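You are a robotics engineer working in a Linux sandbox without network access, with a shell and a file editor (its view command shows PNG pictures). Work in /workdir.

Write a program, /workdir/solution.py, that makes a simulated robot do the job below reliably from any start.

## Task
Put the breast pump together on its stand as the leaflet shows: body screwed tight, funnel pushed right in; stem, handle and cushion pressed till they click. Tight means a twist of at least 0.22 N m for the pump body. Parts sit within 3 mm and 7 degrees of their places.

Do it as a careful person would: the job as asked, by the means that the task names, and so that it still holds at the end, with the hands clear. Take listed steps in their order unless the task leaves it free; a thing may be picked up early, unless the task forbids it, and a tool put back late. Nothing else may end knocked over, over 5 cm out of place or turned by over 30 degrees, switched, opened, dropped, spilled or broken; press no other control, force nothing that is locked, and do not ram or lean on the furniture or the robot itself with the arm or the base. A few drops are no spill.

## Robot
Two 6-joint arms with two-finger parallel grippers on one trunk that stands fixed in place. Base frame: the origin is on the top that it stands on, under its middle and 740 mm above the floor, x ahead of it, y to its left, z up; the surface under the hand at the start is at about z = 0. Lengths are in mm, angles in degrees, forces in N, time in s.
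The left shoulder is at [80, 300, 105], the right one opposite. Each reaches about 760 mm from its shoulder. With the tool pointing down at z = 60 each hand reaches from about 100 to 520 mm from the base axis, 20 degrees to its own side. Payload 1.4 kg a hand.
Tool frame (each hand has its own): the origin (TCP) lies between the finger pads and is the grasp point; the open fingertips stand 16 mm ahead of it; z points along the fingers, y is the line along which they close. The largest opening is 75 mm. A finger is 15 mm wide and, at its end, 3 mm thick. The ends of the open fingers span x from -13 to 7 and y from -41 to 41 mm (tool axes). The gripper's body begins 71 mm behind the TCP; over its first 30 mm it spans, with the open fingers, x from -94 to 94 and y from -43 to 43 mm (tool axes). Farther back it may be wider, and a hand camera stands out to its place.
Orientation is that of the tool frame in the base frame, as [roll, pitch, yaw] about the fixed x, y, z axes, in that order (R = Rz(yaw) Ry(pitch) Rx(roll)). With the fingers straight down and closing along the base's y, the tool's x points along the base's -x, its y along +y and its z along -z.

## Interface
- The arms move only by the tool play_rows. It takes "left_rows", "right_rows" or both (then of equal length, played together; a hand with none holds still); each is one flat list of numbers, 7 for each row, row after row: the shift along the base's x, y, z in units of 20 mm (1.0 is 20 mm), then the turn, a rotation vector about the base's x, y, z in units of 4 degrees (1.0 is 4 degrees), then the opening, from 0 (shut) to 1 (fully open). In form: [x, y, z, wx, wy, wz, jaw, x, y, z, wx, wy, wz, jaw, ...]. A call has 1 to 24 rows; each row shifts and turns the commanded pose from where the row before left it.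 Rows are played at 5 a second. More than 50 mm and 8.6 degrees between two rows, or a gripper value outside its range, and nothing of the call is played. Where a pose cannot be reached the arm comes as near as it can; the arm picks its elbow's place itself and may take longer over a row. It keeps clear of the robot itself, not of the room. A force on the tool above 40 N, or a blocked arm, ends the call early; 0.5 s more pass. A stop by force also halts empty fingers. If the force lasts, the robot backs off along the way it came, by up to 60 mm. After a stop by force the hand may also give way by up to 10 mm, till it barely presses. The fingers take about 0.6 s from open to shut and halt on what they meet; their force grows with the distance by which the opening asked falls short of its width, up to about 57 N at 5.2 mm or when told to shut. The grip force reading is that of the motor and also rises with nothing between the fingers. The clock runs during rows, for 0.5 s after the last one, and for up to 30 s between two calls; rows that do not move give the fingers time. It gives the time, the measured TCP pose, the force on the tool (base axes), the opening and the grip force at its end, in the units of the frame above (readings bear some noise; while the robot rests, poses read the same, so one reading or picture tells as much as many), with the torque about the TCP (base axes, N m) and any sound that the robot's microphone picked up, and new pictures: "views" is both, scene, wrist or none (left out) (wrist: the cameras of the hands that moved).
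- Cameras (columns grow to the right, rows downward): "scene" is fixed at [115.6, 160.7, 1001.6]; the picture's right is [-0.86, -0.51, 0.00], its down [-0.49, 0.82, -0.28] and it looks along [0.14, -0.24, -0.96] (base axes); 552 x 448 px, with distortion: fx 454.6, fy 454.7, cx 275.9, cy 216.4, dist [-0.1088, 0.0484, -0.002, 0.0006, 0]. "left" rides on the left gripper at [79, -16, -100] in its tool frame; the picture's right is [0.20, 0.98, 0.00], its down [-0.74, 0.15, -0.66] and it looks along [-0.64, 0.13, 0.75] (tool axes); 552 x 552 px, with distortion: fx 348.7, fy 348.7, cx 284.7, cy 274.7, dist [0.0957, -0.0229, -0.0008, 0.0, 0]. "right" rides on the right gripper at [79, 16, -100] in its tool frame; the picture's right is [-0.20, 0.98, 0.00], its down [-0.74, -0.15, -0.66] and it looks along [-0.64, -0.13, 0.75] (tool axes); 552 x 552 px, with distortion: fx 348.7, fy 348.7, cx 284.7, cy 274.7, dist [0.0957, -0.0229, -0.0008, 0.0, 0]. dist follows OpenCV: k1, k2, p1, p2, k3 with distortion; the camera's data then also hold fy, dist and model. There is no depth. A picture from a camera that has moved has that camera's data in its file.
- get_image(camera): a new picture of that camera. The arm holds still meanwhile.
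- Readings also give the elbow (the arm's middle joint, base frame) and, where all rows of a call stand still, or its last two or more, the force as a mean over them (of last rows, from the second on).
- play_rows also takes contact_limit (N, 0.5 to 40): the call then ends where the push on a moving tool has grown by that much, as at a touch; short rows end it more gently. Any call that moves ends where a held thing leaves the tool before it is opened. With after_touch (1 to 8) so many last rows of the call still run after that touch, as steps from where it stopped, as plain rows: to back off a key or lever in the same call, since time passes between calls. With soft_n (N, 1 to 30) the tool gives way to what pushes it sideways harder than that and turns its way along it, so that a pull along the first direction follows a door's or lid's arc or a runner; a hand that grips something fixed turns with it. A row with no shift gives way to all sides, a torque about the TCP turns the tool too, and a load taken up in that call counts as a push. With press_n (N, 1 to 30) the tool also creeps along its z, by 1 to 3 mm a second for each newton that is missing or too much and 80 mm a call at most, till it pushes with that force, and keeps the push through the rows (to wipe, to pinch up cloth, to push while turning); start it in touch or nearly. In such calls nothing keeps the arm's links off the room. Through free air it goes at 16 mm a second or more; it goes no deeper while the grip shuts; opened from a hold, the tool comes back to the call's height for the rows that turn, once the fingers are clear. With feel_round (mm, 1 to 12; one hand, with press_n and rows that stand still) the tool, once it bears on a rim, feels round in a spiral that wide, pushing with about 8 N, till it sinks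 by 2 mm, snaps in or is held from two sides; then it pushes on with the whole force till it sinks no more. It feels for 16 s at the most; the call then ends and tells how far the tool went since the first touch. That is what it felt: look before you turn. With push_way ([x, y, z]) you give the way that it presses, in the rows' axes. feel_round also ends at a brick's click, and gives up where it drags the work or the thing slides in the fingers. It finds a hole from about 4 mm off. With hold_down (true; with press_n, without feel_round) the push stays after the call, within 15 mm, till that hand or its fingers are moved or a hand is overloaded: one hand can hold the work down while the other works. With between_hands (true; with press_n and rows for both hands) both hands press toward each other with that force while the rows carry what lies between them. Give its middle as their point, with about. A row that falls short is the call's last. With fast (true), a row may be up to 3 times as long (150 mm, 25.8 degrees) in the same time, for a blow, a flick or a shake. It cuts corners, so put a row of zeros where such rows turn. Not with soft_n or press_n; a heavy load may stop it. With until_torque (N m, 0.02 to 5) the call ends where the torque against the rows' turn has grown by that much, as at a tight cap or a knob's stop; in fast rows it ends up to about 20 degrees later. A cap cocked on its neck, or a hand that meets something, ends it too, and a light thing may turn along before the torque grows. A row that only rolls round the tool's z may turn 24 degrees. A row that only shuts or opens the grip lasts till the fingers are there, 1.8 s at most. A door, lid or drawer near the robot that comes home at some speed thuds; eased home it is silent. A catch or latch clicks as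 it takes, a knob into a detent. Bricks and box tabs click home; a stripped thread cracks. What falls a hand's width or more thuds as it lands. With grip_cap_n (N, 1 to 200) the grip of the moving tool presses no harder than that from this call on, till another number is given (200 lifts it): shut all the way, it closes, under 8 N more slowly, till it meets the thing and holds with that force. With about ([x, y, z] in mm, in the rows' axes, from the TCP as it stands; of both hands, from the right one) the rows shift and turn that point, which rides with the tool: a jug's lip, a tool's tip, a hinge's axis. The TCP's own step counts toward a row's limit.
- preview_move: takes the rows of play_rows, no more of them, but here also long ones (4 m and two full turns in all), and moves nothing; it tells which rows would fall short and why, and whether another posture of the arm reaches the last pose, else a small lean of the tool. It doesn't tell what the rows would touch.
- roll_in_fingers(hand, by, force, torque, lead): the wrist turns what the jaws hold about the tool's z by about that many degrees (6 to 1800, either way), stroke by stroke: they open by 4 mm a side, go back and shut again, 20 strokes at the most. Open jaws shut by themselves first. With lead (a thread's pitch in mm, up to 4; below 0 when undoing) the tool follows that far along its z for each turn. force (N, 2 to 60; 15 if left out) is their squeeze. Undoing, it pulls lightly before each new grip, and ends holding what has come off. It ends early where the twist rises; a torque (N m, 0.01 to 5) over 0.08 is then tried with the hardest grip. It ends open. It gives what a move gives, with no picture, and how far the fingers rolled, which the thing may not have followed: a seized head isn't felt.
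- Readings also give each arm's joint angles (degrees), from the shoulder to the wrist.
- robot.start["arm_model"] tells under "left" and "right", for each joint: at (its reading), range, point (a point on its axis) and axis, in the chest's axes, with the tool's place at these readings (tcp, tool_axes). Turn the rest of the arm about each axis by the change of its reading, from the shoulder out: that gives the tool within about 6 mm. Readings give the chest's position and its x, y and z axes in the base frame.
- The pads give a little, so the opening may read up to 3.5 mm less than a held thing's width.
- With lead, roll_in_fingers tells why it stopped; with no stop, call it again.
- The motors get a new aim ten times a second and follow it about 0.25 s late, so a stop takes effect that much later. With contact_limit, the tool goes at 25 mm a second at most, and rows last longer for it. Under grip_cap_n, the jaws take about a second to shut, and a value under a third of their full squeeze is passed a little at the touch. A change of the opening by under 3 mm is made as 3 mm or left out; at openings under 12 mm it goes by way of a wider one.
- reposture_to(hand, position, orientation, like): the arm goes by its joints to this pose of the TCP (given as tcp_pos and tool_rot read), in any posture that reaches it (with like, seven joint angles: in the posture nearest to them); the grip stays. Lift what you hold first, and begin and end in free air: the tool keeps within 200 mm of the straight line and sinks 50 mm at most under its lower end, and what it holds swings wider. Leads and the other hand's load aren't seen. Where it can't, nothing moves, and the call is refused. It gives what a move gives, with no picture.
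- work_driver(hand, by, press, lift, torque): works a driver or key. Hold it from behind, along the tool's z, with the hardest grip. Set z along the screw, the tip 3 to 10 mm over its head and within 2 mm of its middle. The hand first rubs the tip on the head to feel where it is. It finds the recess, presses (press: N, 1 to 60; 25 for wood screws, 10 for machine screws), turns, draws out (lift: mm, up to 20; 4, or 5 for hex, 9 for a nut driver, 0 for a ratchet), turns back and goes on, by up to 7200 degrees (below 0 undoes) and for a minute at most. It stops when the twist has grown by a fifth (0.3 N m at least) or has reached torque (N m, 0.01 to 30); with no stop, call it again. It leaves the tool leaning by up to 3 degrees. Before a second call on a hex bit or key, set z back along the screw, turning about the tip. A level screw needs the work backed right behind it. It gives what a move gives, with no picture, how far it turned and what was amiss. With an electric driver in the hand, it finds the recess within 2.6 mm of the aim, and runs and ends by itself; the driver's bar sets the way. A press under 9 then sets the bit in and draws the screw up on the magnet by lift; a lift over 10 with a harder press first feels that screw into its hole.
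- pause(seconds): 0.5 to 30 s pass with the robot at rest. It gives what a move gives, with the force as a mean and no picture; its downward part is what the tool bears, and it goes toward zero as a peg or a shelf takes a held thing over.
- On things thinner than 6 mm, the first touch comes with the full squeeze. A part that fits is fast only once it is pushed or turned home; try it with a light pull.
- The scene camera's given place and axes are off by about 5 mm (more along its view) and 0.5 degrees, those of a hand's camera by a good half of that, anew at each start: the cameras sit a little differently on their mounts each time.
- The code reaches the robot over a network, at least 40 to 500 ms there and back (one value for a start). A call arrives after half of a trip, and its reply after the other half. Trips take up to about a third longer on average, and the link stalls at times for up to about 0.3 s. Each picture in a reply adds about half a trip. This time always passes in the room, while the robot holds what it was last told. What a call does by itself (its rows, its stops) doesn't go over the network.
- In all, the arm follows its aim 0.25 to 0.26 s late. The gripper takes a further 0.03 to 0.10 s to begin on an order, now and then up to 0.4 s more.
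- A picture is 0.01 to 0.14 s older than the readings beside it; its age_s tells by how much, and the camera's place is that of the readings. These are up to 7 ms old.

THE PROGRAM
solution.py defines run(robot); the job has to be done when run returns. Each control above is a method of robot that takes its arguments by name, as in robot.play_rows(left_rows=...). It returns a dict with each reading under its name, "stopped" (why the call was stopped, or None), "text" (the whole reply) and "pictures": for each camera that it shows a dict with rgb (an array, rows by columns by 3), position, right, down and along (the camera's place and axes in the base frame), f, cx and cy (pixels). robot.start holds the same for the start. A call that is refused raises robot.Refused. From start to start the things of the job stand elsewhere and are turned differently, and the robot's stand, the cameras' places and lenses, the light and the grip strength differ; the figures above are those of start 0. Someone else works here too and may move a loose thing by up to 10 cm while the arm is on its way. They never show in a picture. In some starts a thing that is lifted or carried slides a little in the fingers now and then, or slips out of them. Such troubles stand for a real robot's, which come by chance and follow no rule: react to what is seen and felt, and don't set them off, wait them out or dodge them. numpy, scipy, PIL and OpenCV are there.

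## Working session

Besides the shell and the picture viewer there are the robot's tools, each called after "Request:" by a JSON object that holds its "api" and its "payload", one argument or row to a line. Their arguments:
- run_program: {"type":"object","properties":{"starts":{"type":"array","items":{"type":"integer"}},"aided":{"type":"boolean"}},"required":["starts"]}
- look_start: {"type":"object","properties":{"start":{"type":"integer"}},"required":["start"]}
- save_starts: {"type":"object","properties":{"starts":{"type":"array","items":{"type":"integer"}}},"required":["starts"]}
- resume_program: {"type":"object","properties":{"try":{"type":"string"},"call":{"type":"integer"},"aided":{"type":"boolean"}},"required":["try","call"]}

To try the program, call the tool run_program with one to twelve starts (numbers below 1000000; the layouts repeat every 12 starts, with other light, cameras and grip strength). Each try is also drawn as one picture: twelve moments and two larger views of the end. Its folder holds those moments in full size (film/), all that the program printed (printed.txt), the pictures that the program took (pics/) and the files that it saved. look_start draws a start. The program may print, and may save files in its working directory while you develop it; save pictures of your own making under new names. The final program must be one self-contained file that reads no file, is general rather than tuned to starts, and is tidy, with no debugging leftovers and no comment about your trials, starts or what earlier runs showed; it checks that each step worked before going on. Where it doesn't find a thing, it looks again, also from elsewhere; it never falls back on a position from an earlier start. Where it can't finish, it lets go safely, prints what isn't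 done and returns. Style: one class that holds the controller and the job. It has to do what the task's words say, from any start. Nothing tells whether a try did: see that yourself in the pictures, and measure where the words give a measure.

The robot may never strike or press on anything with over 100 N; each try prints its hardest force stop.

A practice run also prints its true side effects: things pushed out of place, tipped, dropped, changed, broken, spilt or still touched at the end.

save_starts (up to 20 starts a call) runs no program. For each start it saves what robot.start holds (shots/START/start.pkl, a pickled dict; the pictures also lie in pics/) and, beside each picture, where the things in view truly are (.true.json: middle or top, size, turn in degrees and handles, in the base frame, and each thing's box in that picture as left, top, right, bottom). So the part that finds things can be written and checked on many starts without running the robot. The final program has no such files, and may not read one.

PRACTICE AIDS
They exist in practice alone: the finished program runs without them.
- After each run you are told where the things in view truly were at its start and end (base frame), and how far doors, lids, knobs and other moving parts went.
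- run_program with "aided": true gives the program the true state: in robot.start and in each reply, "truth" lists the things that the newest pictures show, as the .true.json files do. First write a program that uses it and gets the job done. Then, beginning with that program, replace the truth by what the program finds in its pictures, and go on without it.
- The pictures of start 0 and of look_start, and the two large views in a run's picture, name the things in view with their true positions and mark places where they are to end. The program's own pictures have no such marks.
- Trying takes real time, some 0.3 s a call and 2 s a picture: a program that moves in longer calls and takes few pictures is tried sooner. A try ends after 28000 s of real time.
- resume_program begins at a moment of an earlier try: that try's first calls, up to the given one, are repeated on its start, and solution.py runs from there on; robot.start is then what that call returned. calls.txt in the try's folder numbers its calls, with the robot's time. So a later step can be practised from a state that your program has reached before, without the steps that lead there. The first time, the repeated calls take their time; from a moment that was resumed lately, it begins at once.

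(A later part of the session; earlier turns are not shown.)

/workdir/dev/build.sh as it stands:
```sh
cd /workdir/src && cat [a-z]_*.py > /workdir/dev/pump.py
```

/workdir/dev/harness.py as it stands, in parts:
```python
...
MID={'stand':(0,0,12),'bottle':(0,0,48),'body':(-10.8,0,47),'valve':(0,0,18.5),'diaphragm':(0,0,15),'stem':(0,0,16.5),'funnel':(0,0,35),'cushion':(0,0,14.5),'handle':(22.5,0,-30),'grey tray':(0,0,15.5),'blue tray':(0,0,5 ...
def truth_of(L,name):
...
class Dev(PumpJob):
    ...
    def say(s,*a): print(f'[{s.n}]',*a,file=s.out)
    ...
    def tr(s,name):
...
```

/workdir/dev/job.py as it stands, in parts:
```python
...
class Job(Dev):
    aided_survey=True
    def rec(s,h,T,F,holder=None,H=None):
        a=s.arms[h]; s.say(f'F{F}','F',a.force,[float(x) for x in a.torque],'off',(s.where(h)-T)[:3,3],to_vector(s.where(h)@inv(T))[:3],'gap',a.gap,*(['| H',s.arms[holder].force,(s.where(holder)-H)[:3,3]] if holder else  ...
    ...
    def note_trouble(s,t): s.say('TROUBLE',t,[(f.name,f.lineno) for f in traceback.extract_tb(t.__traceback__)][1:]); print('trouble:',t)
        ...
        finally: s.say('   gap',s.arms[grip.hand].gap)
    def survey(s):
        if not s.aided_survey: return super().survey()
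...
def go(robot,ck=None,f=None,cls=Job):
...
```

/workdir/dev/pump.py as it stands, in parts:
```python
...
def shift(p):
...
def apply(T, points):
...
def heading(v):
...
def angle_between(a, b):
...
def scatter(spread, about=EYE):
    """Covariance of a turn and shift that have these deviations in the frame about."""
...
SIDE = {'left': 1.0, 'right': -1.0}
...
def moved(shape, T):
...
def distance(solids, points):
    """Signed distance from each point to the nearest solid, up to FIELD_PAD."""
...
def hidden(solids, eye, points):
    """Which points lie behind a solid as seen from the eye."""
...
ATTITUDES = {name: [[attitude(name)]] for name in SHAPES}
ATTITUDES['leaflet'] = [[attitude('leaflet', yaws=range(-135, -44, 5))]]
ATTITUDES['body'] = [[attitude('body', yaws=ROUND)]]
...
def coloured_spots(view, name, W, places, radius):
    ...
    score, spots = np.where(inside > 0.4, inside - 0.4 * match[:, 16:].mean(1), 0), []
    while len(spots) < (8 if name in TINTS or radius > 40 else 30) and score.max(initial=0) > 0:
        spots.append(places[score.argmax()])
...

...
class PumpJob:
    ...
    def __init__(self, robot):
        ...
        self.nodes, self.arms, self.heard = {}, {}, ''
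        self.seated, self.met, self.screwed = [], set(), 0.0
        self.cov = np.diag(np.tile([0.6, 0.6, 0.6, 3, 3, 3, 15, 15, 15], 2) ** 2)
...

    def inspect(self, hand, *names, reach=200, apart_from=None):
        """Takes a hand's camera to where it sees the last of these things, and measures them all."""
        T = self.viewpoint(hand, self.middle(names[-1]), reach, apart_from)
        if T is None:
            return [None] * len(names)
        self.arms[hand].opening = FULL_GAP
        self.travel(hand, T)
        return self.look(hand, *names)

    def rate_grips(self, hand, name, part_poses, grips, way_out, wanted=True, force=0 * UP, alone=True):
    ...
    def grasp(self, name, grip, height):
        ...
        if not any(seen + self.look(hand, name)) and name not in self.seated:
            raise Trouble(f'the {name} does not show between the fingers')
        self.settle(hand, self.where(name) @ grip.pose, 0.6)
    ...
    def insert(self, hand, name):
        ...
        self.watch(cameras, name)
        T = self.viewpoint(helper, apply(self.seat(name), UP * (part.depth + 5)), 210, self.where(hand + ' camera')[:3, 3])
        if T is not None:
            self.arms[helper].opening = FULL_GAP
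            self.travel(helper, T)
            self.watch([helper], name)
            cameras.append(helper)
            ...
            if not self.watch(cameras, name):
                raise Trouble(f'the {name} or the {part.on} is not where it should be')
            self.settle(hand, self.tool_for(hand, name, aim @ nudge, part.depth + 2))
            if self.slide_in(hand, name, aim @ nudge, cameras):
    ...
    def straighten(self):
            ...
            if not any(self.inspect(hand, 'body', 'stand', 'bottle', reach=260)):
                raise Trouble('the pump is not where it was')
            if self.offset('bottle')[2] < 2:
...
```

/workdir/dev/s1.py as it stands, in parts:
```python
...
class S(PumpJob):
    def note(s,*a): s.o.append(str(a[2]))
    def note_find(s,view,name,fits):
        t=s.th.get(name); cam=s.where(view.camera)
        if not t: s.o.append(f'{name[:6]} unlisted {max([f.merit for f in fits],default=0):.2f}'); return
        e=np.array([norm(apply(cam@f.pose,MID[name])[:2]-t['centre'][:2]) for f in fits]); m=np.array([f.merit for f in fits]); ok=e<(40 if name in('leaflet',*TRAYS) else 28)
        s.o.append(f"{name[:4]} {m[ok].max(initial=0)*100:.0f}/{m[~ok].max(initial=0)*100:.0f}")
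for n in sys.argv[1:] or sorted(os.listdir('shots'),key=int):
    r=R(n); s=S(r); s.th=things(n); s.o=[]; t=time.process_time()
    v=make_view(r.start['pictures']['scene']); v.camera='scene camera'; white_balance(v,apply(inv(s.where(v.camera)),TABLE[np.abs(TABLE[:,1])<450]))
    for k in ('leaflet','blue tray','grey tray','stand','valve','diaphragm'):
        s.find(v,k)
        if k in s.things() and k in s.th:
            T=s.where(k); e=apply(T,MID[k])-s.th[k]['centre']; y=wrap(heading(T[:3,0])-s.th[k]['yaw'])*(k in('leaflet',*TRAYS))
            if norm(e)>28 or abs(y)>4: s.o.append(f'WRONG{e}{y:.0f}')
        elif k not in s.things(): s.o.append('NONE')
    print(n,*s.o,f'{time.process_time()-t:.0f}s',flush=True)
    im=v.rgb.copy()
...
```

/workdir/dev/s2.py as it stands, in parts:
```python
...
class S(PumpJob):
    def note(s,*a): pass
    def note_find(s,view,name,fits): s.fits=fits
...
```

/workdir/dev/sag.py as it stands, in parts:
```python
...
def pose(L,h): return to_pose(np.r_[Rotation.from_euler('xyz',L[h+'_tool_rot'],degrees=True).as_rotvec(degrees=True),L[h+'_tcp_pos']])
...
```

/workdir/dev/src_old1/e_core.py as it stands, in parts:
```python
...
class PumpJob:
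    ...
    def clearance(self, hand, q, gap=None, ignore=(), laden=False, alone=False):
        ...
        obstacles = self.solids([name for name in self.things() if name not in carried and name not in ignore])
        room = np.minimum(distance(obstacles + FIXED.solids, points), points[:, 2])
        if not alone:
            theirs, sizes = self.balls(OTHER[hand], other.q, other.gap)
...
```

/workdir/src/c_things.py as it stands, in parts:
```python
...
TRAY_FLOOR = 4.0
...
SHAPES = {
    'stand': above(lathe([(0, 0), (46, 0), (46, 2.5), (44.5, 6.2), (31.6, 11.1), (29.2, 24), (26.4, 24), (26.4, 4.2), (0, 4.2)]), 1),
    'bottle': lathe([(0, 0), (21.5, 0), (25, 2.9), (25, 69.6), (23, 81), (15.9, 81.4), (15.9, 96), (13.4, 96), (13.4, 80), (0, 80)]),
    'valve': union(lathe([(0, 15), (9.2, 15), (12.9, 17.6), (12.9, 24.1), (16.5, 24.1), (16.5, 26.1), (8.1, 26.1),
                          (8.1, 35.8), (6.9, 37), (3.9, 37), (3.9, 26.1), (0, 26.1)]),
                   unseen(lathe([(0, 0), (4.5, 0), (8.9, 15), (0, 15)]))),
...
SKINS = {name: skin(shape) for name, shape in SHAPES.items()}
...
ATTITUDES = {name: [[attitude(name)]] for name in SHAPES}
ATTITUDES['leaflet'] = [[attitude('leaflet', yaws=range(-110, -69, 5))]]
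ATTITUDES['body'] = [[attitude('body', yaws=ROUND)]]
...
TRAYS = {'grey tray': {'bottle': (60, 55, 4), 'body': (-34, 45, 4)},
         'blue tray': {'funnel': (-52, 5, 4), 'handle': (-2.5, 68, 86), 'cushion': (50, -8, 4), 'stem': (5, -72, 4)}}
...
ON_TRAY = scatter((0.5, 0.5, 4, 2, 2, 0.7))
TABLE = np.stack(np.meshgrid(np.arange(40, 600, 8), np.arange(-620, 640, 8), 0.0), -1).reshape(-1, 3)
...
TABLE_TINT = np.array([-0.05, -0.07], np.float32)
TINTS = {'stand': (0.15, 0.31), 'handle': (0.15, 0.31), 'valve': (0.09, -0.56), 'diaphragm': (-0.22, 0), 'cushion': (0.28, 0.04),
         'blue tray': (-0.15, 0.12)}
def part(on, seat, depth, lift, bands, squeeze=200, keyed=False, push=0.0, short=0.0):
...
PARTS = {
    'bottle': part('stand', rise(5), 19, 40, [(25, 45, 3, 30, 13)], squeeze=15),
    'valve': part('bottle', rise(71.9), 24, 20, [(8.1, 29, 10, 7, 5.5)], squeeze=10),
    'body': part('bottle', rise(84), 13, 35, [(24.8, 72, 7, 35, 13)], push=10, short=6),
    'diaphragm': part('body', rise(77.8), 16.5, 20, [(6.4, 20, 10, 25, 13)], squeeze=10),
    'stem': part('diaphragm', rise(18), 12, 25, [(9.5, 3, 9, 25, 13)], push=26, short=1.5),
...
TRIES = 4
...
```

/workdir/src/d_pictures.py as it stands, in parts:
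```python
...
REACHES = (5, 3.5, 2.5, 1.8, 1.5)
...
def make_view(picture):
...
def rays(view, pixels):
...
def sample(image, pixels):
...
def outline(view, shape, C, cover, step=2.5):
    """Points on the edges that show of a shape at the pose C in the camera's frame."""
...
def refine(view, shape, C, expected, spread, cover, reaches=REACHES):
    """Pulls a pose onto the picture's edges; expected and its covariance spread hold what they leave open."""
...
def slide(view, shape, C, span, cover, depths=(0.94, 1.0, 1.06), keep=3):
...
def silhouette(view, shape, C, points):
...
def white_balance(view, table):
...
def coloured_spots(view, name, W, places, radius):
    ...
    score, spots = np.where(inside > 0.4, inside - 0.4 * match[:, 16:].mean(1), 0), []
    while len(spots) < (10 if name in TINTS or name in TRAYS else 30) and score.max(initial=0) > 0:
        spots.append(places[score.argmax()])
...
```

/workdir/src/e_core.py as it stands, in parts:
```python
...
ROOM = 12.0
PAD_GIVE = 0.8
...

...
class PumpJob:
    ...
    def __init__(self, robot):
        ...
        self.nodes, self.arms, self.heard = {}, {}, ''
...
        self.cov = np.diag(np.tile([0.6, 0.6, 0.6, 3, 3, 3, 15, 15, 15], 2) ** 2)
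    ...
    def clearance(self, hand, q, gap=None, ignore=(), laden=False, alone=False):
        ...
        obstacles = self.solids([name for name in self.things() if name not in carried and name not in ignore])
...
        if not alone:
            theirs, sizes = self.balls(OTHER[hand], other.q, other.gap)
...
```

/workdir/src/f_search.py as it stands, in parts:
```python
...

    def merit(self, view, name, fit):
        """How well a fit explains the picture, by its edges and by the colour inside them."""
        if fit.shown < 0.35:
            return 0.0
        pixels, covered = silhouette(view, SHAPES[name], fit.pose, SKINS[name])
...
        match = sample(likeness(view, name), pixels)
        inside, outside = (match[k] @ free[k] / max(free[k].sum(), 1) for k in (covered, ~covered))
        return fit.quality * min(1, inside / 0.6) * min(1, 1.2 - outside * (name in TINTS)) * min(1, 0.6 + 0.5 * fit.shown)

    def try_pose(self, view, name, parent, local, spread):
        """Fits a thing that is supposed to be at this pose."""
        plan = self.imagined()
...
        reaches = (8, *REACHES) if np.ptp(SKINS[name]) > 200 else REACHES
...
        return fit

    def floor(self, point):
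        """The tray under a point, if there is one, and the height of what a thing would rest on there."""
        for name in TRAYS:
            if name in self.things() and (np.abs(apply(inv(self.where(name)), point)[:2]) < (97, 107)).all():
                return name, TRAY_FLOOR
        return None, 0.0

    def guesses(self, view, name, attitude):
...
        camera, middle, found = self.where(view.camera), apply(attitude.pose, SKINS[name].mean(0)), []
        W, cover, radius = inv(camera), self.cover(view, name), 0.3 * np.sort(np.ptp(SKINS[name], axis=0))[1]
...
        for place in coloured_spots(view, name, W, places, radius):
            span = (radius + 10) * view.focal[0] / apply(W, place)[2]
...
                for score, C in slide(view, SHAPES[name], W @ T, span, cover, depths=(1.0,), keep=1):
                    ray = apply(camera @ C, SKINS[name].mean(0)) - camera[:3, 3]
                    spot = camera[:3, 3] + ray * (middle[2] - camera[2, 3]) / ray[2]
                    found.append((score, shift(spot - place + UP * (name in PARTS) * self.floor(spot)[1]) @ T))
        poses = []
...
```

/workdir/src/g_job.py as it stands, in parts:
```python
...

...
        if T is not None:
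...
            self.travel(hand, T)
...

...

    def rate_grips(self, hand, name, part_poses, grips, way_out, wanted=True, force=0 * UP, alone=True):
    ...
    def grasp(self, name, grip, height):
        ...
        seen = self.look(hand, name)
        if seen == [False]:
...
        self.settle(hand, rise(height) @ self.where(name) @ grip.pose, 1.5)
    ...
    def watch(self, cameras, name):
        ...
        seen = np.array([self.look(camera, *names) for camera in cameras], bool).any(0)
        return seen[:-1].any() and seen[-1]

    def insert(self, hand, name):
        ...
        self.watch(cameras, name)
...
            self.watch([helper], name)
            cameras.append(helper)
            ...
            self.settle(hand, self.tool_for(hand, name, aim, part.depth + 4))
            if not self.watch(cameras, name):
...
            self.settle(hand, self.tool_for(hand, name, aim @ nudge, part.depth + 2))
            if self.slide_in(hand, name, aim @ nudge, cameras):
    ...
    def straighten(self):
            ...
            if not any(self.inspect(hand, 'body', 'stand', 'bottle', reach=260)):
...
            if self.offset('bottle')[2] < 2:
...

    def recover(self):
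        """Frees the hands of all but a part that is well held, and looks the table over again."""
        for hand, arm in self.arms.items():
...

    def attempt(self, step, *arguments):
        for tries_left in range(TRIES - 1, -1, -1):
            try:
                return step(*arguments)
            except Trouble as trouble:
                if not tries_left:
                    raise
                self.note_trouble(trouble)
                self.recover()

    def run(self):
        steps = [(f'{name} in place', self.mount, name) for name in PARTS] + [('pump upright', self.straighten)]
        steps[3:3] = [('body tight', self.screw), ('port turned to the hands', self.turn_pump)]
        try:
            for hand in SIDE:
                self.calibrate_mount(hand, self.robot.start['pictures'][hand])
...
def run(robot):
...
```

View /workdir/pics/m.png

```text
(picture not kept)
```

```bash
cd /workdir; python3 - <<'E'
import re
def sub(f,a,b):
    s=open(f).read(); assert s.count(a)==1,(f,a,s.count(a)); open(f,'w').write(s.replace(a,b))
c,d,e,f,g=['src/'+x for x in('c_things.py','d_pictures.py','e_core.py','f_search.py','g_job.py')]
sub(c,"yaws=range(-135, -44, 5)","yaws=range(-110, -69, 5)")
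sub(c,"TABLE_TINT =","""FAR_SIDE = np.stack(np.meshgrid(np.arange(440, 720, 20), np.arange(-360, 420, 20), 0.0), -1).reshape(-1, 3)
LOOKOUTS = np.array([(x, y, 0.0) for x in (280, 130, 420) for y in (300, -280, 20, 520, -500)])
TABLE_TINT =""")
sub(d,"(8 if name in TINTS or radius > 40 else 30)","(10 if name in TINTS or name in TRAYS else 30)")
s=open(f).read()
i=s.index("    def merit(");j=s.index("    def try_pose(")
s=s[:i]+'''    def merit(self, view, name, fit):
        """How well a fit explains the picture, by its edges and by the colour inside them."""
        if fit.shown < 0.35:
            return 0.0
        pixels, covered = silhouette(view, SHAPES[name], fit.pose, SKINS[name])
        load = self.solids([thing for thing in self.riding_on(name) if thing != name], fit.pose @ inv(self.where(name)))
        free = sample(view.bare, pixels) * ~hidden(load, np.zeros(3), 3000 * rays(view, pixels))
        match = sample(likeness(view, name), pixels)
        inside, outside = (match[k] @ free[k] / max(free[k].sum(), 1) for k in (covered, ~covered))
        return fit.quality * min(1, inside / 0.6) * min(1, 1.2 - outside * (name in TINTS)) * min(1, 0.6 + 0.5 * fit.shown)

    def try_pose(self, view, name, parent, local, spread):
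        """Fits a thing that is supposed to be at this pose."""
        plan = self.imagined()
        plan.put(name, parent, local, spread)
        C, J = plan.relative(name, view.camera)
        reaches = (8, *REACHES) if np.ptp(SKINS[name]) > 200 else REACHES
        fit = refine(view, SHAPES[name], C, C, 4 * J @ plan.cov @ J.T + scatter((1,) * 6), plan.cover(view, name), reaches)
        fit.merit, fit.guess = plan.merit(view, name, fit), (parent, local, spread)
        return fit

    def floor(self, point):
        """The tray under a point, if there is one, and the height of what a thing would rest on there."""
        for name in TRAYS:
            if name in self.things() and (np.abs(apply(inv(self.where(name)), point)[:2]) < (97, 107)).all():
                return name, TRAY_FLOOR
        return None, 0.0

    def guesses(self, view, name, attitude):
        """Poses at which a thing in this attitude may stand, by its colour and then by its outline."""
        camera, middle, found = self.where(view.camera), apply(attitude.pose, SKINS[name].mean(0)), []
        W, cover, radius = inv(camera), self.cover(view, name), 0.3 * np.sort(np.ptp(SKINS[name], axis=0))[1]
        places = (FAR_SIDE if name == 'leaflet' else TABLE) + UP * middle[2]
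        for place in coloured_spots(view, name, W, places, radius):
            span = (radius + 10) * view.focal[0] / apply(W, place)[2]
            for T in shift(place) @ rz(attitude.yaws) @ shift(-middle) @ attitude.pose:
                for score, C in slide(view, SHAPES[name], W @ T, span, cover, depths=(1.0,), keep=1):
                    ray = apply(camera @ C, SKINS[name].mean(0)) - camera[:3, 3]
                    spot = camera[:3, 3] + ray * (middle[2] - camera[2, 3]) / ray[2]
                    found.append((score, shift(spot - place + UP * (name in PARTS) * self.floor(spot)[1]) @ T))
        poses = []
        for _, T in sorted(found, key=lambda guess: -guess[0]):
            if len(poses) < 12 and sum(norm((T - other)[:3, 3]) < radius for other in poses) < 4:
                poses.append(T)
        return poses

    def turned_by_load(self, view, name, fit):
        """The fit of a tray, turned so that what belongs on it shows in its place; None if that isn't plain."""
        load, options = [part for part in PARTS if self.nodes[part].parent == name and self.nodes[part].known], []
        parent, local, spread = fit.guess
        for angle in range(0, 360, 90):
            turned = self.try_pose(view, name, parent, local @ rz(angle), spread)
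            if turned.merit > 0.7 * fit.merit:
                plan = self.imagined()
                plan.accept(view, name, turned)
                merits = [plan.try_pose(view, part, name, self.nodes[part].local, ON_TRAY).merit for part in load]
                same = name in self.met and angle_between((local @ rz(angle))[:3, 0], self.nodes[name].local[:3, 0]) < 45
                options.append((sum(max(merit - 0.3, 0) for merit in merits) + 0.5 * same * (turned.merit > 0.4), turned))
        options.sort(key=lambda option: -option[0])
        self.note('load', name, [int(o[0]*100) for o in options][:2])
        return options[0][1] if options and options[0][0] > 0.2 + sum(option[0] for option in options[1:2]) else None

    def accept(self, view, name, fit):
        self.put(name, *fit.guess)
        self.take_in(view, name, fit)
        tray = self.floor(self.where(name)[:3, 3])[0]
        if name in PARTS and tray:
            self.attach(name, tray)

    def candidates(self, view, name):
        """Lists of poses to try for a thing, the likelier ones first."""
        node = self.nodes[name]
        if name in self.met and view.camera != 'scene camera':
            yield [(node.parent, node.local, ON_TRAY)]
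        for attitudes in ATTITUDES[name]:
            kept = rz(heading(node.local[:3, 0]) * (name == 'stand'))
            yield [(None, T @ kept, scatter(attitude.spread, inv(T @ kept) @ shift(T[:3, 3])))
                   for attitude in attitudes for T in self.guesses(view, name, attitude)]

    def find(self, view, name):
        """Searches a picture for a thing, leaving out the places that a closer look has ruled out."""
        view.bare = self.bare(view)
        barred = [point for thing, point in self.ruled_out if thing == name and view.camera == 'scene camera']
        for guesses in self.candidates(view, name):
            fits = [self.try_pose(view, name, *guess) for guess in guesses]
            self.note_find(view, name, fits)
            for fit in sorted(fits, key=lambda f: -f.merit):
                point = apply(self.where(view.camera) @ fit.pose, SKINS[name].mean(0))
                if fit.merit > LEAST_MERIT.get(name, 0.48) and all(norm(point - other) > 25 for other in barred):
                    barred.append(point)
                    fit = self.turned_by_load(view, name, fit) if name in TRAYS else fit
                    if fit:
                        self.accept(view, name, fit)
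                        self.met.add(name)
                        return

    def missing(self):
        """The things to search for: what the steps that are left need, and what stands in the way."""
        loose = [name for name in PARTS if name not in self.seated]
        trays = [tray for tray in TRAYS if any(self.nodes[name].parent == tray for name in loose) or tray not in self.met]
        return [name for name in ('leaflet', *reversed(trays), 'stand', *loose) if not self.nodes[name].known]

    def search(self, view):
        white_balance(view, apply(inv(self.where(view.camera)), TABLE[np.abs(TABLE[:, 1]) < 450]))
        for name in ('stand', *TRAYS):
            if name in self.things():
                self.measure(view, name)
        for name in self.missing():
            if all(self.nodes[thing].known for thing in self.lineage(name)[1:]):
                self.find(view, name)

    def survey(self):
        """Searches for what is missing with the fixed camera, then with the hands' cameras from one place after another."""
        self.search(self.picture('scene'))
        last_seen = [self.middle(name) * (1, 1, 0) for name in self.missing() if name in self.met]
        for point in [*last_seen[:2], *LOOKOUTS]:
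            if not self.missing():
                break
            for hand in sorted(SIDE, key=lambda h: norm(SHOULDER[h] - point) + 200 * bool(self.arms[h].held)):
                self.rest(OTHER[hand])
                if self.go_to_see(hand, point, 340):
                    for camera in (hand, 'scene'):
                        if self.missing():
                            self.search(self.picture(camera))
                    break
        lacking = [name for name in self.missing() if name != 'leaflet']
        if lacking:
            raise Trouble(f'the {lacking[0]} is nowhere to be seen')

    def miss(self, name):
        """Gives up the place of a thing that does not show there, and of what it stands on."""
        things = [thing for thing in self.lineage(name) if thing in SHAPES]
        self.ruled_out += [(name, self.middle(name))] * (name not in self.seated)
        self.met.update(things)
        for thing in things:
            self.nodes[thing].known = thing in self.seated
        raise Trouble(f'the {name} is not where it was')

    def glance(self):
        """Checks with the fixed camera that nothing big has been moved."""
        view = self.picture('scene')
        for name in ('stand', *TRAYS):
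            if name in self.things() and self.measure(view, name) is False:
                self.nodes[name].known = False
        if self.missing():
            self.survey()

'''
open(f,'w').write(s)
sub(c,"TABLE_TINT =","LEAST_MERIT = {'grey tray': 0.28, 'blue tray': 0.28, 'leaflet': 0.6}\nTABLE_TINT =")
sub(e,"self.seated, self.met, self.screwed = [], set(), 0.0","self.seated, self.met, self.ruled_out, self.screwed = [], set(), [], 0.0")
sub(e,"        room = np.minimum(distance(obstacles + FIXED.solids, points), points[:, 2])\n","        unmapped = UNSEEN_HEIGHT * any(not self.nodes[tray].known for tray in TRAYS)\n        room = np.minimum(distance(obstacles + FIXED.solids, points), points[:, 2] - unmapped)\n")
sub(e,"PAD_GIVE = 0.8","PAD_GIVE = 0.8\nUNSEEN_HEIGHT = 115.0")
sub(g,'''    def inspect(self, hand, *names, reach=200, apart_from=None):
        """Takes a hand's camera to where it sees the last of these things, and measures them all."""
        T = self.viewpoint(hand, self.middle(names[-1]), reach, apart_from)
        if T is None:
            return [None] * len(names)
        self.arms[hand].opening = FULL_GAP
        self.travel(hand, T)
        return self.look(hand, *names)
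''','''    def go_to_see(self, hand, point, reach, apart_from=None):
        """Takes a hand's camera to where it sees a point; tells whether there is such a place."""
        T, arm = self.viewpoint(hand, point, reach, apart_from), self.arms[hand]
        if T is not None:
            arm.opening = arm.opening if arm.held else FULL_GAP
            self.travel(hand, T)
        return T is not None

    def inspect(self, hand, *names, reach=200):
        """Measures these things from where a hand's camera sees the last of them."""
        return self.look(hand, *names) if self.go_to_see(hand, self.middle(names[-1]), reach) else [None] * len(names)
''')
sub(g,'''        T = self.viewpoint(helper, apply(self.seat(name), UP * (part.depth + 5)), 210, self.where(hand + ' camera')[:3, 3])
        if T is not None:
            self.arms[helper].opening = FULL_GAP
            self.travel(helper, T)
''','''        if self.go_to_see(helper, apply(self.seat(name), UP * (part.depth + 5)), 210, self.where(hand + ' camera')[:3, 3]):
''')
sub(g,"""        if seen == [False]:
            raise Trouble(f'the {name} is not where it was')""","""        if seen == [False]:
            self.miss(name)""")
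sub(g,"""== [False]:
            raise Trouble(f'the {name} is not where it was')""","""== [False]:
            self.miss(name)""")
sub(g,"raise Trouble(f'the {name} does not show between the fingers')","self.miss(name)")
sub(g,"raise Trouble('the pump is not where it was')","self.miss('bottle')")
sub(g,"""                raise Trouble(f'the {name} or the {part.on} is not where it should be')
""","""                self.miss(part.on)
""")
E
grep -n "miss(" src/*.py
```

```text
src/f_search.py:146:    def miss(self, name):
src/g_job.py:88:            self.miss(name)
src/g_job.py:92:            self.miss(name)
src/g_job.py:104:            self.miss(name)
src/g_job.py:181:                self.miss(part.on)
src/g_job.py:385:                self.miss('bottle')
```

```bash
cd /workdir; cat > dev/ed.py <<'E'
c,d,e,f,g=['/workdir/src/'+x for x in('c_things.py','d_pictures.py','e_core.py','f_search.py','g_job.py')]
def sub(f,a,b):
    s=open(f).read(); assert s.count(a)==1,(f,a,s.count(a)); open(f,'w').write(s.replace(a,b))
def span(f,a,b,new):
    s=open(f).read(); i=s.index(a); j=s.index(b,i+1) if b else len(s); open(f,'w').write(s[:i]+new+s[j:])
E
python3 - <<'E'
import sys; sys.path.insert(0,'dev')
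from ed import *
sub(f,"        if name in self.met and view.camera != 'scene camera':\n","        if name in self.met:\n")
span(f,"    def missing(","    def search(",'''    def missing(self):
        return [name for name in ('leaflet', 'blue tray', 'grey tray', 'stand', *PARTS) if not self.nodes[name].known]

''')
span(f,"    def glance(",None,'''    def glance(self):
        """Checks with the fixed camera that nothing big has been moved, and searches for whatever is missing."""
        view = self.picture('scene')
        for name in ('stand', *TRAYS):
            fit = self.fit(view, name) if name in self.things() else None
            if fit and fit.shown > 0.5 and fit.quality < 0.33:
                self.nodes[name].known = False
        if set(self.missing()) - {'leaflet'}:
            self.search(view)
            self.survey()

''')
sub(f,'''        """Searches for what is missing with the fixed camera, then with the hands' cameras from one place after another."""
        self.search(self.picture('scene'))
''','''        """Searches for what is missing from one place after another."""
''')
sub(e,"        self.nodes[name].known = False\n        raise","        self.nodes[name].known = False\n        self.met.add(name)\n        raise")
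sub(g,"        return seen[:-1].any() and seen[-1]\n","        return seen[:-1].any(), seen[-1]\n")
sub(g,"""            if not self.watch(cameras, name):
                self.miss(part.on)
""","""            place_seen, part_seen = self.watch(cameras, name)
            if not place_seen:
                self.miss(part.on)
            if not part_seen:
                raise Trouble(f'the {name} does not show in the fingers')
""")
sub(g,'''    def recover(self):
        """Frees the hands of all but a part that is well held, and looks the table over again."""''','''    def free_hands(self):
        """Frees the hands of all but a part that is well held, and draws them back from what is near."""''')
span(g,"        self.survey()\n\n    def attempt","    def run(self)",'''
    def attempt(self, step, *arguments):
        """Does a step, starting it over where it goes wrong."""
        for failures in range(TRIES):
            try:
                if failures:
                    self.free_hands()
                self.glance()
                return step(*arguments)
            except Trouble as trouble:
                self.note_trouble(trouble)
                if failures == TRIES - 1:
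                    raise

''')
sub(g,"            self.survey()\n            while","            while")
J='/workdir/dev/job.py'
span(J,"    def survey(s):","def go(",'''    def note_find(s,view,name,fits):
        t=truth_of(s.last,name); cam=s.where(view.camera); m=np.array([f.merit for f in fits])
        if not len(fits): return
        if not t: return s.say('  find',view.camera[:5],name,f'unlisted {m.max():.2f}')
        e=np.array([norm(apply(cam@f.pose,MID[name])[:2]-t['centre'][:2]) for f in fits]); ok=e<(60 if name in('leaflet',*TRAYS) else 40)
        s.say('  find',view.camera[:5],name,f"{m[ok].max(initial=0):.2f}/{m[~ok].max(initial=0):.2f}")
    def find(s,view,name):
        super().find(view,name)
        if s.nodes[name].known: s.say('FOUND',name,view.camera[:5],s.where(name)[:3,3],s.tr(name))
    def search(s,view):
        super().search(view); im=view.rgb.copy()
        for k in s.things():
            for p in outline(view,SHAPES[k],s.relative(k,view.camera)[0],s.cover(view,k)).pixels.round().astype(int): im[p[1],p[0]]=(255,0,0)
        cv2.imwrite(f'fits/search{s.n:03d}.png',im[...,::-1])
''')
sub(J,"    aided_survey=True\n","")
s=open('dev/s1.py').read()
s=s[:s.index("    v=make_view")]+"    v=make_view(r.start['pictures']['scene']); v.camera='scene camera'; s.search(v)\n"+s[s.index("    for k in ('leaflet'"):].replace("        s.find(v,k)\n","")
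s=s.replace("def note(s,*a): s.o.append(str(a[2]))","def note(s,*a): s.o.append(str(a[2]).replace(' ',''))").replace("s.o.append('NONE')","s.o.append('NO-'+k[:4])")
open('dev/s1.py','w').write(s)
E
sh dev/build.sh; (python3 dev/s1.py 0 1 2 3 4 5 6 7 8 9 10 11 24 25 26 27 > /tmp/a.txt 2>&1 & python3 dev/s1.py 28 29 30 31 32 33 34 35 36 37 38 39 40 41 42 43 > /tmp/b.txt 2>&1; wait); cat /tmp/a.txt /tmp/b.txt
```

```text
0 leaf 90/67 blue 54/13 [126,0] grey 40/29 [50,0] stan 74/0 valv 70/18 diap 80/0 4s
1 leaf 94/74 blue 52/20 [127,0] grey 67/31 [72,0] stan 70/0 valv 73/0 diap 78/0 4s
2 leaf 85/54 blue 51/24 [145,0] grey 66/30 [74,0] stan 71/0 valv 69/46 diap 79/0 4s
3 leaf 90/58 blue 49/40 [70,0] grey 70/23 [62,0] stan 71/0 valv 74/26 diap 76/23 5s
4 leaf 88/71 blue 46/32 [151,0] grey 55/40 [50,0] stan 68/0 valv 69/0 diap 68/0 5s
5 leaf 87/71 blue 38/30 [61,0] grey 49/24 [25,0] stan 68/0 valv 66/0 diap 82/0 4s
6 leaf 90/53 blue 54/37 [139,0] grey 63/22 [69,0] stan 67/0 valv 66/22 diap 75/0 5s
7 leaf 83/60 blue 46/27 [89,0] grey 50/31 [62,0] stan 69/0 valv 72/35 diap 67/0 5s
8 leaf 90/70 blue 67/20 [139,0] grey 44/37 [28,0] stan 66/0 valv 70/29 diap 68/20 5s
9 leaf 88/45 blue 55/18 [144,0] grey 65/26 [69,0] stan 71/0 valv 70/39 diap 77/0 5s
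10 leaf 89/77 blue 49/12 [47,0] grey 57/16 [67,6] stan 73/0 valv 55/44 diap 68/0 4s
11 leaf 89/68 blue 49/5 [81,1] grey 64/56 [49,0] stan 68/0 valv 74/23 diap 76/0 5s
24 leaf 91/70 blue 49/15 [129,0] grey 59/29 [63,0] stan 69/0 valv 71/0 diap 73/0 4s
25 leaf 76/52 blue 61/42 [39,0] grey 54/39 [36,0] stand unlisted 0.00 valv 73/21 diap 74/0 NO-stan 5s
26 leaf 91/69 blue 53/9 [146,0] grey 56/24 [71,0] stan 72/0 valv 64/45 diap 79/0 4s
27 leaf 83/49 blue 24/31 [0,0] grey 71/13 [72,0] stan 73/0 valv 70/31 diap 80/10 NO-blue 4s
28 leaf 87/66 blue 45/27 [108,0] grey 60/26 [35,0] stan 64/0 valv 52/41 diap 66/9 5s
29 leaf 0/49 blue 44/48 [0,0] [119,0] grey 68/38 [59,7] stan 0/30 valv 66/52 diaphr unlisted 0.00 NO-leaf NO-stan NO-diap 5s
30 leaf 92/56 blue 55/39 [151,0] grey 67/29 [72,0] stan 69/0 valv 74/25 diap 74/0 5s
31 leaf 74/63 blue 60/35 [21,0] grey 63/48 [41,0] stan 70/0 valv 74/35 diap 74/20 5s
32 leaf 86/68 blue 43/33 [81,0] grey 53/29 [63,0] stan 66/0 valv 74/0 diap 83/0 4s
33 leaf 84/54 blue 52/25 [121,0] grey 62/26 [66,0] stan 68/0 valv 70/28 diap 74/11 4s
34 leaf 85/63 blue 66/46 [151,0] grey 45/43 [25,0] stan 75/0 valv 71/22 diap 78/0 5s
35 leaf 90/57 blue 35/45 [0,0] [60,0] grey 49/19 [20,19] stan 69/0 valv 71/29 diap 74/0 NO-grey 5s
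36 leaf 90/66 blue 48/22 [127,0] grey 60/25 [67,0] stan 70/0 valv 69/9 diap 75/0 5s
37 leaf 90/67 blue 47/16 [107,0] grey 59/38 [67,0] stan 70/0 valv 73/10 diap 75/0 4s
38 leaf 90/64 blue 58/10 [129,0] grey 63/18 [53,0] stan 69/0 valv 70/37 diap 76/0 5s
39 leaf 87/64 blue 39/28 [99,0] grey 67/32 [69,0] stan 69/0 valv 63/27 diap 72/12 5s
40 leaf 85/68 blue 46/31 [98,0] grey 55/49 [33,0] stan 65/0 valv 72/12 diap 64/0 5s
41 leaf 89/73 blue 38/10 [25,0] grey 54/34 [70,0] stan 68/0 valv 68/0 diap 78/0 4s
42 leaf 90/63 blue 52/38 [13,0] [0,0] [0,0] [0,0] [0,0] grey 66/44 [38,0] stan 66/38 valv 0/36 diap 67/0 NO-blue NO-valv 6s
43 leaf 76/49 blue 57/0 [149,0] grey 56/60 [0,0] [32,0] stan 68/0 valv 63/30 diap 73/0 5s
```

```bash
cd /workdir; sed -i "s/'leaflet': 0.6}/'leaflet': 0.7}/" src/c_things.py; sh dev/build.sh; cat > solution.py <<'E'
import sys; sys.path.insert(0,'/workdir/dev')
from job import *
def f(s):
    for h in SIDE: s.calibrate_mount(h,s.robot.start['pictures'][h])
    s.glance()
    for h in SIDE: s.rest(h)
    s.say('MISSING',s.missing())
    s.call('get_image',camera='scene')
    for k in s.things(): s.say(k,s.tr(k))
def run(robot): go(robot,f=f)
E
cat dev/lg.sh
```

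```text
# usage: lg.sh run from to [grep -v pattern]
awk -v a=$2 -v b=$3 '{ if (match($0,/^\[[0-9]+\]/)) n=substr($0,2,RLENGTH-2)+0; if (n>=a && n<=b) print }' /workdir/runs/$1*/log.txt | grep -v -E "${4:-hidden}" | sed -E 's/ +/ /g; s/\[ /[/g; s/\.0\b//g' | cut -c1-${W:-200}
```

Request:
{"api": "run_program", "payload": {
  "starts": [29,42,27,25,35],
  "aided": true
}}

```text
start 29: the program ran to its end; ended at 32 s after 10 calls; force stops 0; side effects: none; picture: runs/038_start29/film.png
truly, at the start (base frame, mm): pump stand middle [390.0, -48.0, 12.0], turned -74.0 degrees; milk collecting bottle middle [405.0, 180.0, 52.0], turned -90.0 degrees; duckbill valve middle [291.0, 150.0, 23.0], turned 12.0 degrees; pump funnel middle [357.0, -300.0, 39.0], turned -84.0 degrees; pump body middle [395.0, 285.0, 51.0], turned -90.0 degrees; pull stem middle [286.0, -364.0, 21.0], turned -84.0 degrees; pump handle middle [427.0, -365.0, 56.0], turned -84.0 degrees; funnel cushion middle [354.0, -403.0, 19.0], turned -84.0 degrees; blue drying tray middle [357.0, -352.0, 53.0], turned -84.0 degrees; grey drying tray middle [350.0, 240.0, 16.0], turned -90.0 degrees; folded blue t-shirt middle [594.0, 344.0, 30.0], turned 91.0 degrees; folded grey t-shirt middle [598.0, 351.0, 10.0], turned 89.0 degrees; yellow whale t-shirt middle [604.0, -447.0, 33.0], its own corners (two of the hem, then the upper outer ends) [[692.0, -412.0, 13.0], [610.0, -407.0, 2.0], [527.0, -379.0, 4.0], [639.0, -539.0, 1.0]], the middle of its top edge [523.0, -485.0, 6.0], 21% lying open; breast pump leaflet middle [607.0, -82.0, 133.0], turned -90.0 degrees
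truly, at the end (base frame, mm): pump stand middle [390.0, -48.0, 12.0], turned -74.0 degrees; milk collecting bottle middle [405.0, 180.0, 52.0], turned -90.0 degrees; pump diaphragm middle [314.0, -174.0, 15.0], turned -55.0 degrees; pump funnel middle [357.0, -300.0, 39.0], turned -84.0 degrees; pump body middle [395.0, 285.0, 51.0], turned -90.0 degrees; pull stem middle [286.0, -364.0, 21.0], turned -84.0 degrees; pump handle middle [427.0, -365.0, 56.0], turned -84.0 degrees; funnel cushion middle [354.0, -403.0, 19.0], turned -84.0 degrees; blue drying tray middle [357.0, -352.0, 53.0], turned -84.0 degrees; grey drying tray middle [350.0, 240.0, 16.0], turned -90.0 degrees; folded blue t-shirt middle [594.0, 344.0, 30.0], turned 91.0 degrees; folded grey t-shirt middle [598.0, 351.0, 10.0], turned 89.0 degrees; yellow whale t-shirt middle [604.0, -447.0, 33.0], its own corners (two of the hem, then the upper outer ends) [[692.0, -412.0, 13.0], [610.0, -407.0, 2.0], [527.0, -379.0, 4.0], [639.0, -539.0, 1.0]], the middle of its top edge [523.0, -485.0, 6.0], 21% lying open

start 42: the program ran to its end; ended at 26 s after 9 calls; force stops 0; side effects: none; picture: runs/038_start42/film.png
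truly, at the start (base frame, mm): pump stand middle [307.0, 202.0, 12.0], turned -31.0 degrees; milk collecting bottle middle [305.0, 430.0, 52.0], turned -90.0 degrees; duckbill valve middle [102.0, 475.0, 19.0], turned -125.0 degrees; pump diaphragm middle [111.0, 12.0, 15.0], turned -24.0 degrees; pump funnel middle [268.0, -32.0, 39.0], turned -87.0 degrees; pump body middle [295.0, 535.0, 51.0], turned -90.0 degrees; pull stem middle [193.0, -93.0, 21.0], turned -87.0 degrees; pump handle middle [334.0, -101.0, 56.0], turned -87.0 degrees; funnel cushion middle [259.0, -135.0, 19.0], turned -87.0 degrees; breast pump leaflet middle [538.0, 221.0, 133.0], turned -91.0 degrees; yellow whale t-shirt middle [504.0, -197.0, 33.0], its own corners (two of the hem, then the upper outer ends) [[592.0, -162.0, 13.0], [510.0, -157.0, 2.0], [427.0, -129.0, 4.0], [539.0, -289.0, 1.0]], the middle of its top edge [423.0, -235.0, 6.0], 21% lying open; blue drying tray middle [265.0, -85.0, 53.0], turned -87.0 degrees; grey drying tray middle [250.0, 490.0, 16.0], turned -90.0 degrees; folded blue t-shirt middle [494.0, 594.0, 30.0], turned 91.0 degrees; folded grey t-shirt middle [498.0, 601.0, 10.0], turned 89.0 degrees
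truly, at the end (base frame, mm): pump stand middle [307.0, 202.0, 12.0], turned -31.0 degrees; milk collecting bottle middle [305.0, 430.0, 52.0], turned -90.0 degrees; pump funnel middle [268.0, -32.0, 39.0], turned -87.0 degrees; pump body middle [295.0, 535.0, 51.0], turned -90.0 degrees; pull stem middle [193.0, -93.0, 21.0], turned -87.0 degrees; pump handle middle [334.0, -101.0, 56.0], turned -87.0 degrees; funnel cushion middle [259.0, -135.0, 19.0], turned -87.0 degrees; grey drying tray middle [250.0, 490.0, 16.0], turned -90.0 degrees; blue drying tray middle [265.0, -85.0, 53.0], turned -87.0 degrees; breast pump leaflet middle [538.0, 221.0, 133.0], turned -91.0 degrees; yellow whale t-shirt middle [504.0, -197.0, 33.0], its own corners (two of the hem, then the upper outer ends) [[592.0, -162.0, 13.0], [510.0, -157.0, 2.0], [427.0, -129.0, 4.0], [539.0, -289.0, 1.0]], the middle of its top edge [423.0, -235.0, 6.0], 21% lying open; folded blue t-shirt middle [494.0, 594.0, 30.0], turned 91.0 degrees; folded grey t-shirt middle [498.0, 601.0, 10.0], turned 89.0 degrees

start 27: the program ran to its end; ended at 31 s after 10 calls; force stops 0; side effects: none; picture: runs/038_start27/film.png
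truly, at the start (base frame, mm): pump stand middle [223.0, -57.0, 12.0], turned -46.0 degrees; milk collecting bottle middle [305.0, 180.0, 52.0], turned -90.0 degrees; duckbill valve middle [126.0, 105.0, 19.0], turned -170.0 degrees; pump diaphragm middle [234.0, -170.0, 15.0], turned -67.0 degrees; pump funnel middle [255.0, -318.0, 39.0], turned -80.0 degrees; pump body middle [295.0, 285.0, 51.0], turned -90.0 degrees; pull stem middle [189.0, -387.0, 21.0], turned -80.0 degrees; pump handle middle [329.0, -379.0, 56.0], turned -80.0 degrees; funnel cushion middle [259.0, -421.0, 19.0], turned -80.0 degrees; folded blue t-shirt middle [494.0, 344.0, 30.0], turned 91.0 degrees; folded grey t-shirt middle [498.0, 351.0, 10.0], turned 89.0 degrees; blue drying tray middle [259.0, -370.0, 53.0], turned -80.0 degrees; grey drying tray middle [250.0, 240.0, 16.0], turned -90.0 degrees; yellow whale t-shirt middle [504.0, -447.0, 33.0], its own corners (two of the hem, then the upper outer ends) [[592.0, -412.0, 13.0], [510.0, -407.0, 2.0], [427.0, -379.0, 4.0], [539.0, -539.0, 1.0]], the middle of its top edge [423.0, -485.0, 6.0], 21% lying open; breast pump leaflet middle [527.0, -29.0, 133.0], turned -85.0 degrees
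truly, at the end (base frame, mm): pump stand middle [223.0, -57.0, 12.0], turned -46.0 degrees; milk collecting bottle middle [305.0, 180.0, 52.0], turned -90.0 degrees; duckbill valve middle [126.0, 105.0, 19.0], turned -170.0 degrees; pump diaphragm middle [234.0, -170.0, 15.0], turned -67.0 degrees; pump funnel middle [255.0, -318.0, 39.0], turned -80.0 degrees; pump body middle [295.0, 285.0, 51.0], turned -90.0 degrees; pump handle middle [329.0, -379.0, 56.0], turned -80.0 degrees; funnel cushion middle [259.0, -421.0, 19.0], turned -80.0 degrees; blue drying tray middle [259.0, -370.0, 53.0], turned -80.0 degrees; grey drying tray middle [250.0, 240.0, 16.0], turned -90.0 degrees; folded blue t-shirt middle [494.0, 344.0, 30.0], turned 91.0 degrees; folded grey t-shirt middle [498.0, 351.0, 10.0], turned 89.0 degrees; yellow whale t-shirt middle [504.0, -447.0, 33.0], its own corners (two of the hem, then the upper outer ends) [[592.0, -412.0, 13.0], [510.0, -407.0, 2.0], [427.0, -379.0, 4.0], [539.0, -539.0, 1.0]], the middle of its top edge [423.0, -485.0, 6.0], 21% lying open

start 25: the program ran to its end; ended at 40 s after 16 calls; force stops 0; side effects: none; picture: runs/038_start25/film.png
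truly, at the start (base frame, mm): milk collecting bottle middle [404.0, 177.0, 52.0], turned -92.0 degrees; duckbill valve middle [335.0, 228.0, 23.0], turned 166.0 degrees; pump diaphragm middle [244.0, -186.0, 15.0], turned 170.0 degrees; pump funnel middle [356.0, -290.0, 39.0], turned -91.0 degrees; pump body middle [397.0, 283.0, 51.0], turned -92.0 degrees; pull stem middle [278.0, -345.0, 21.0], turned -91.0 degrees; pump handle middle [417.0, -363.0, 56.0], turned -91.0 degrees; funnel cushion middle [341.0, -391.0, 19.0], turned -91.0 degrees; blue drying tray middle [350.0, -341.0, 53.0], turned -91.0 degrees; grey drying tray middle [351.0, 238.0, 16.0], turned -92.0 degrees; folded blue t-shirt middle [594.0, 344.0, 30.0], turned 91.0 degrees; folded grey t-shirt middle [598.0, 351.0, 10.0], turned 89.0 degrees; yellow whale t-shirt middle [604.0, -447.0, 33.0], its own corners (two of the hem, then the upper outer ends) [[692.0, -412.0, 13.0], [610.0, -407.0, 2.0], [527.0, -379.0, 4.0], [639.0, -539.0, 1.0]], the middle of its top edge [523.0, -485.0, 6.0], 21% lying open; breast pump leaflet middle [616.0, -56.0, 133.0], turned -93.0 degrees
truly, at the end (base frame, mm): pump stand middle [341.0, -38.0, 12.0], turned 69.0 degrees; milk collecting bottle middle [404.0, 177.0, 52.0], turned -92.0 degrees; pump diaphragm middle [244.0, -186.0, 15.0], turned 170.0 degrees; pump funnel middle [356.0, -290.0, 39.0], turned -91.0 degrees; pump body middle [397.0, 283.0, 51.0], turned -92.0 degrees; pull stem middle [278.0, -345.0, 21.0], turned -91.0 degrees; pump handle middle [417.0, -363.0, 56.0], turned -91.0 degrees; funnel cushion middle [341.0, -391.0, 19.0], turned -91.0 degrees; blue drying tray middle [350.0, -341.0, 53.0], turned -91.0 degrees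; grey drying tray middle [351.0, 238.0, 16.0], turned -92.0 degrees; folded blue t-shirt middle [594.0, 344.0, 30.0], turned 91.0 degrees; yellow whale t-shirt middle [604.0, -447.0, 33.0], its own corners (two of the hem, then the upper outer ends) [[692.0, -412.0, 13.0], [610.0, -407.0, 2.0], [527.0, -379.0, 4.0], [639.0, -539.0, 1.0]], the middle of its top edge [523.0, -485.0, 6.0], 21% lying open; folded grey t-shirt middle [598.0, 351.0, 10.0], turned 89.0 degrees

start 35: the program ran to its end; ended at 48 s after 16 calls; force stops 0; side effects: none; picture: runs/038_start35/film.png
truly, at the start (base frame, mm): pump stand middle [415.0, 212.0, 12.0], turned 157.0 degrees; milk collecting bottle middle [405.0, 380.0, 52.0], turned -90.0 degrees; duckbill valve middle [299.0, 247.0, 19.0], turned -48.0 degrees; pump diaphragm middle [218.0, -12.0, 15.0], turned -143.0 degrees; pump funnel middle [359.0, -121.0, 39.0], turned -82.0 degrees; pump body middle [395.0, 485.0, 51.0], turned -90.0 degrees; pull stem middle [291.0, -188.0, 21.0], turned -82.0 degrees; pump handle middle [431.0, -184.0, 56.0], turned -82.0 degrees; funnel cushion middle [360.0, -224.0, 19.0], turned -82.0 degrees; blue drying tray middle [361.0, -173.0, 53.0], turned -82.0 degrees; grey drying tray middle [350.0, 440.0, 16.0], turned -90.0 degrees; yellow whale t-shirt middle [604.0, -247.0, 33.0], its own corners (two of the hem, then the upper outer ends) [[692.0, -212.0, 13.0], [610.0, -207.0, 2.0], [527.0, -179.0, 4.0], [639.0, -339.0, 1.0]], the middle of its top edge [523.0, -285.0, 6.0], 21% lying open; breast pump leaflet middle [622.0, 123.0, 133.0], turned -94.0 degrees; folded blue t-shirt middle [594.0, 544.0, 30.0], turned 91.0 degrees; folded grey t-shirt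 middle [598.0, 551.0, 10.0], turned 89.0 degrees
truly, at the end (base frame, mm): pump stand middle [415.0, 212.0, 12.0], turned 157.0 degrees; milk collecting bottle middle [405.0, 380.0, 52.0], turned -90.0 degrees; duckbill valve middle [299.0, 247.0, 19.0], turned -48.0 degrees; pump diaphragm middle [218.0, -12.0, 15.0], turned -143.0 degrees; pump funnel middle [359.0, -121.0, 39.0], turned -82.0 degrees; pull stem middle [291.0, -188.0, 21.0], turned -82.0 degrees; pump handle middle [431.0, -184.0, 56.0], turned -82.0 degrees; funnel cushion middle [360.0, -224.0, 19.0], turned -82.0 degrees; grey drying tray middle [350.0, 440.0, 16.0], turned -90.0 degrees; blue drying tray middle [361.0, -173.0, 53.0], turned -82.0 degrees; yellow whale t-shirt middle [604.0, -247.0, 33.0], its own corners (two of the hem, then the upper outer ends) [[692.0, -212.0, 13.0], [610.0, -207.0, 2.0], [527.0, -179.0, 4.0], [639.0, -339.0, 1.0]], the middle of its top edge [523.0, -285.0, 6.0], 21% lying open
```

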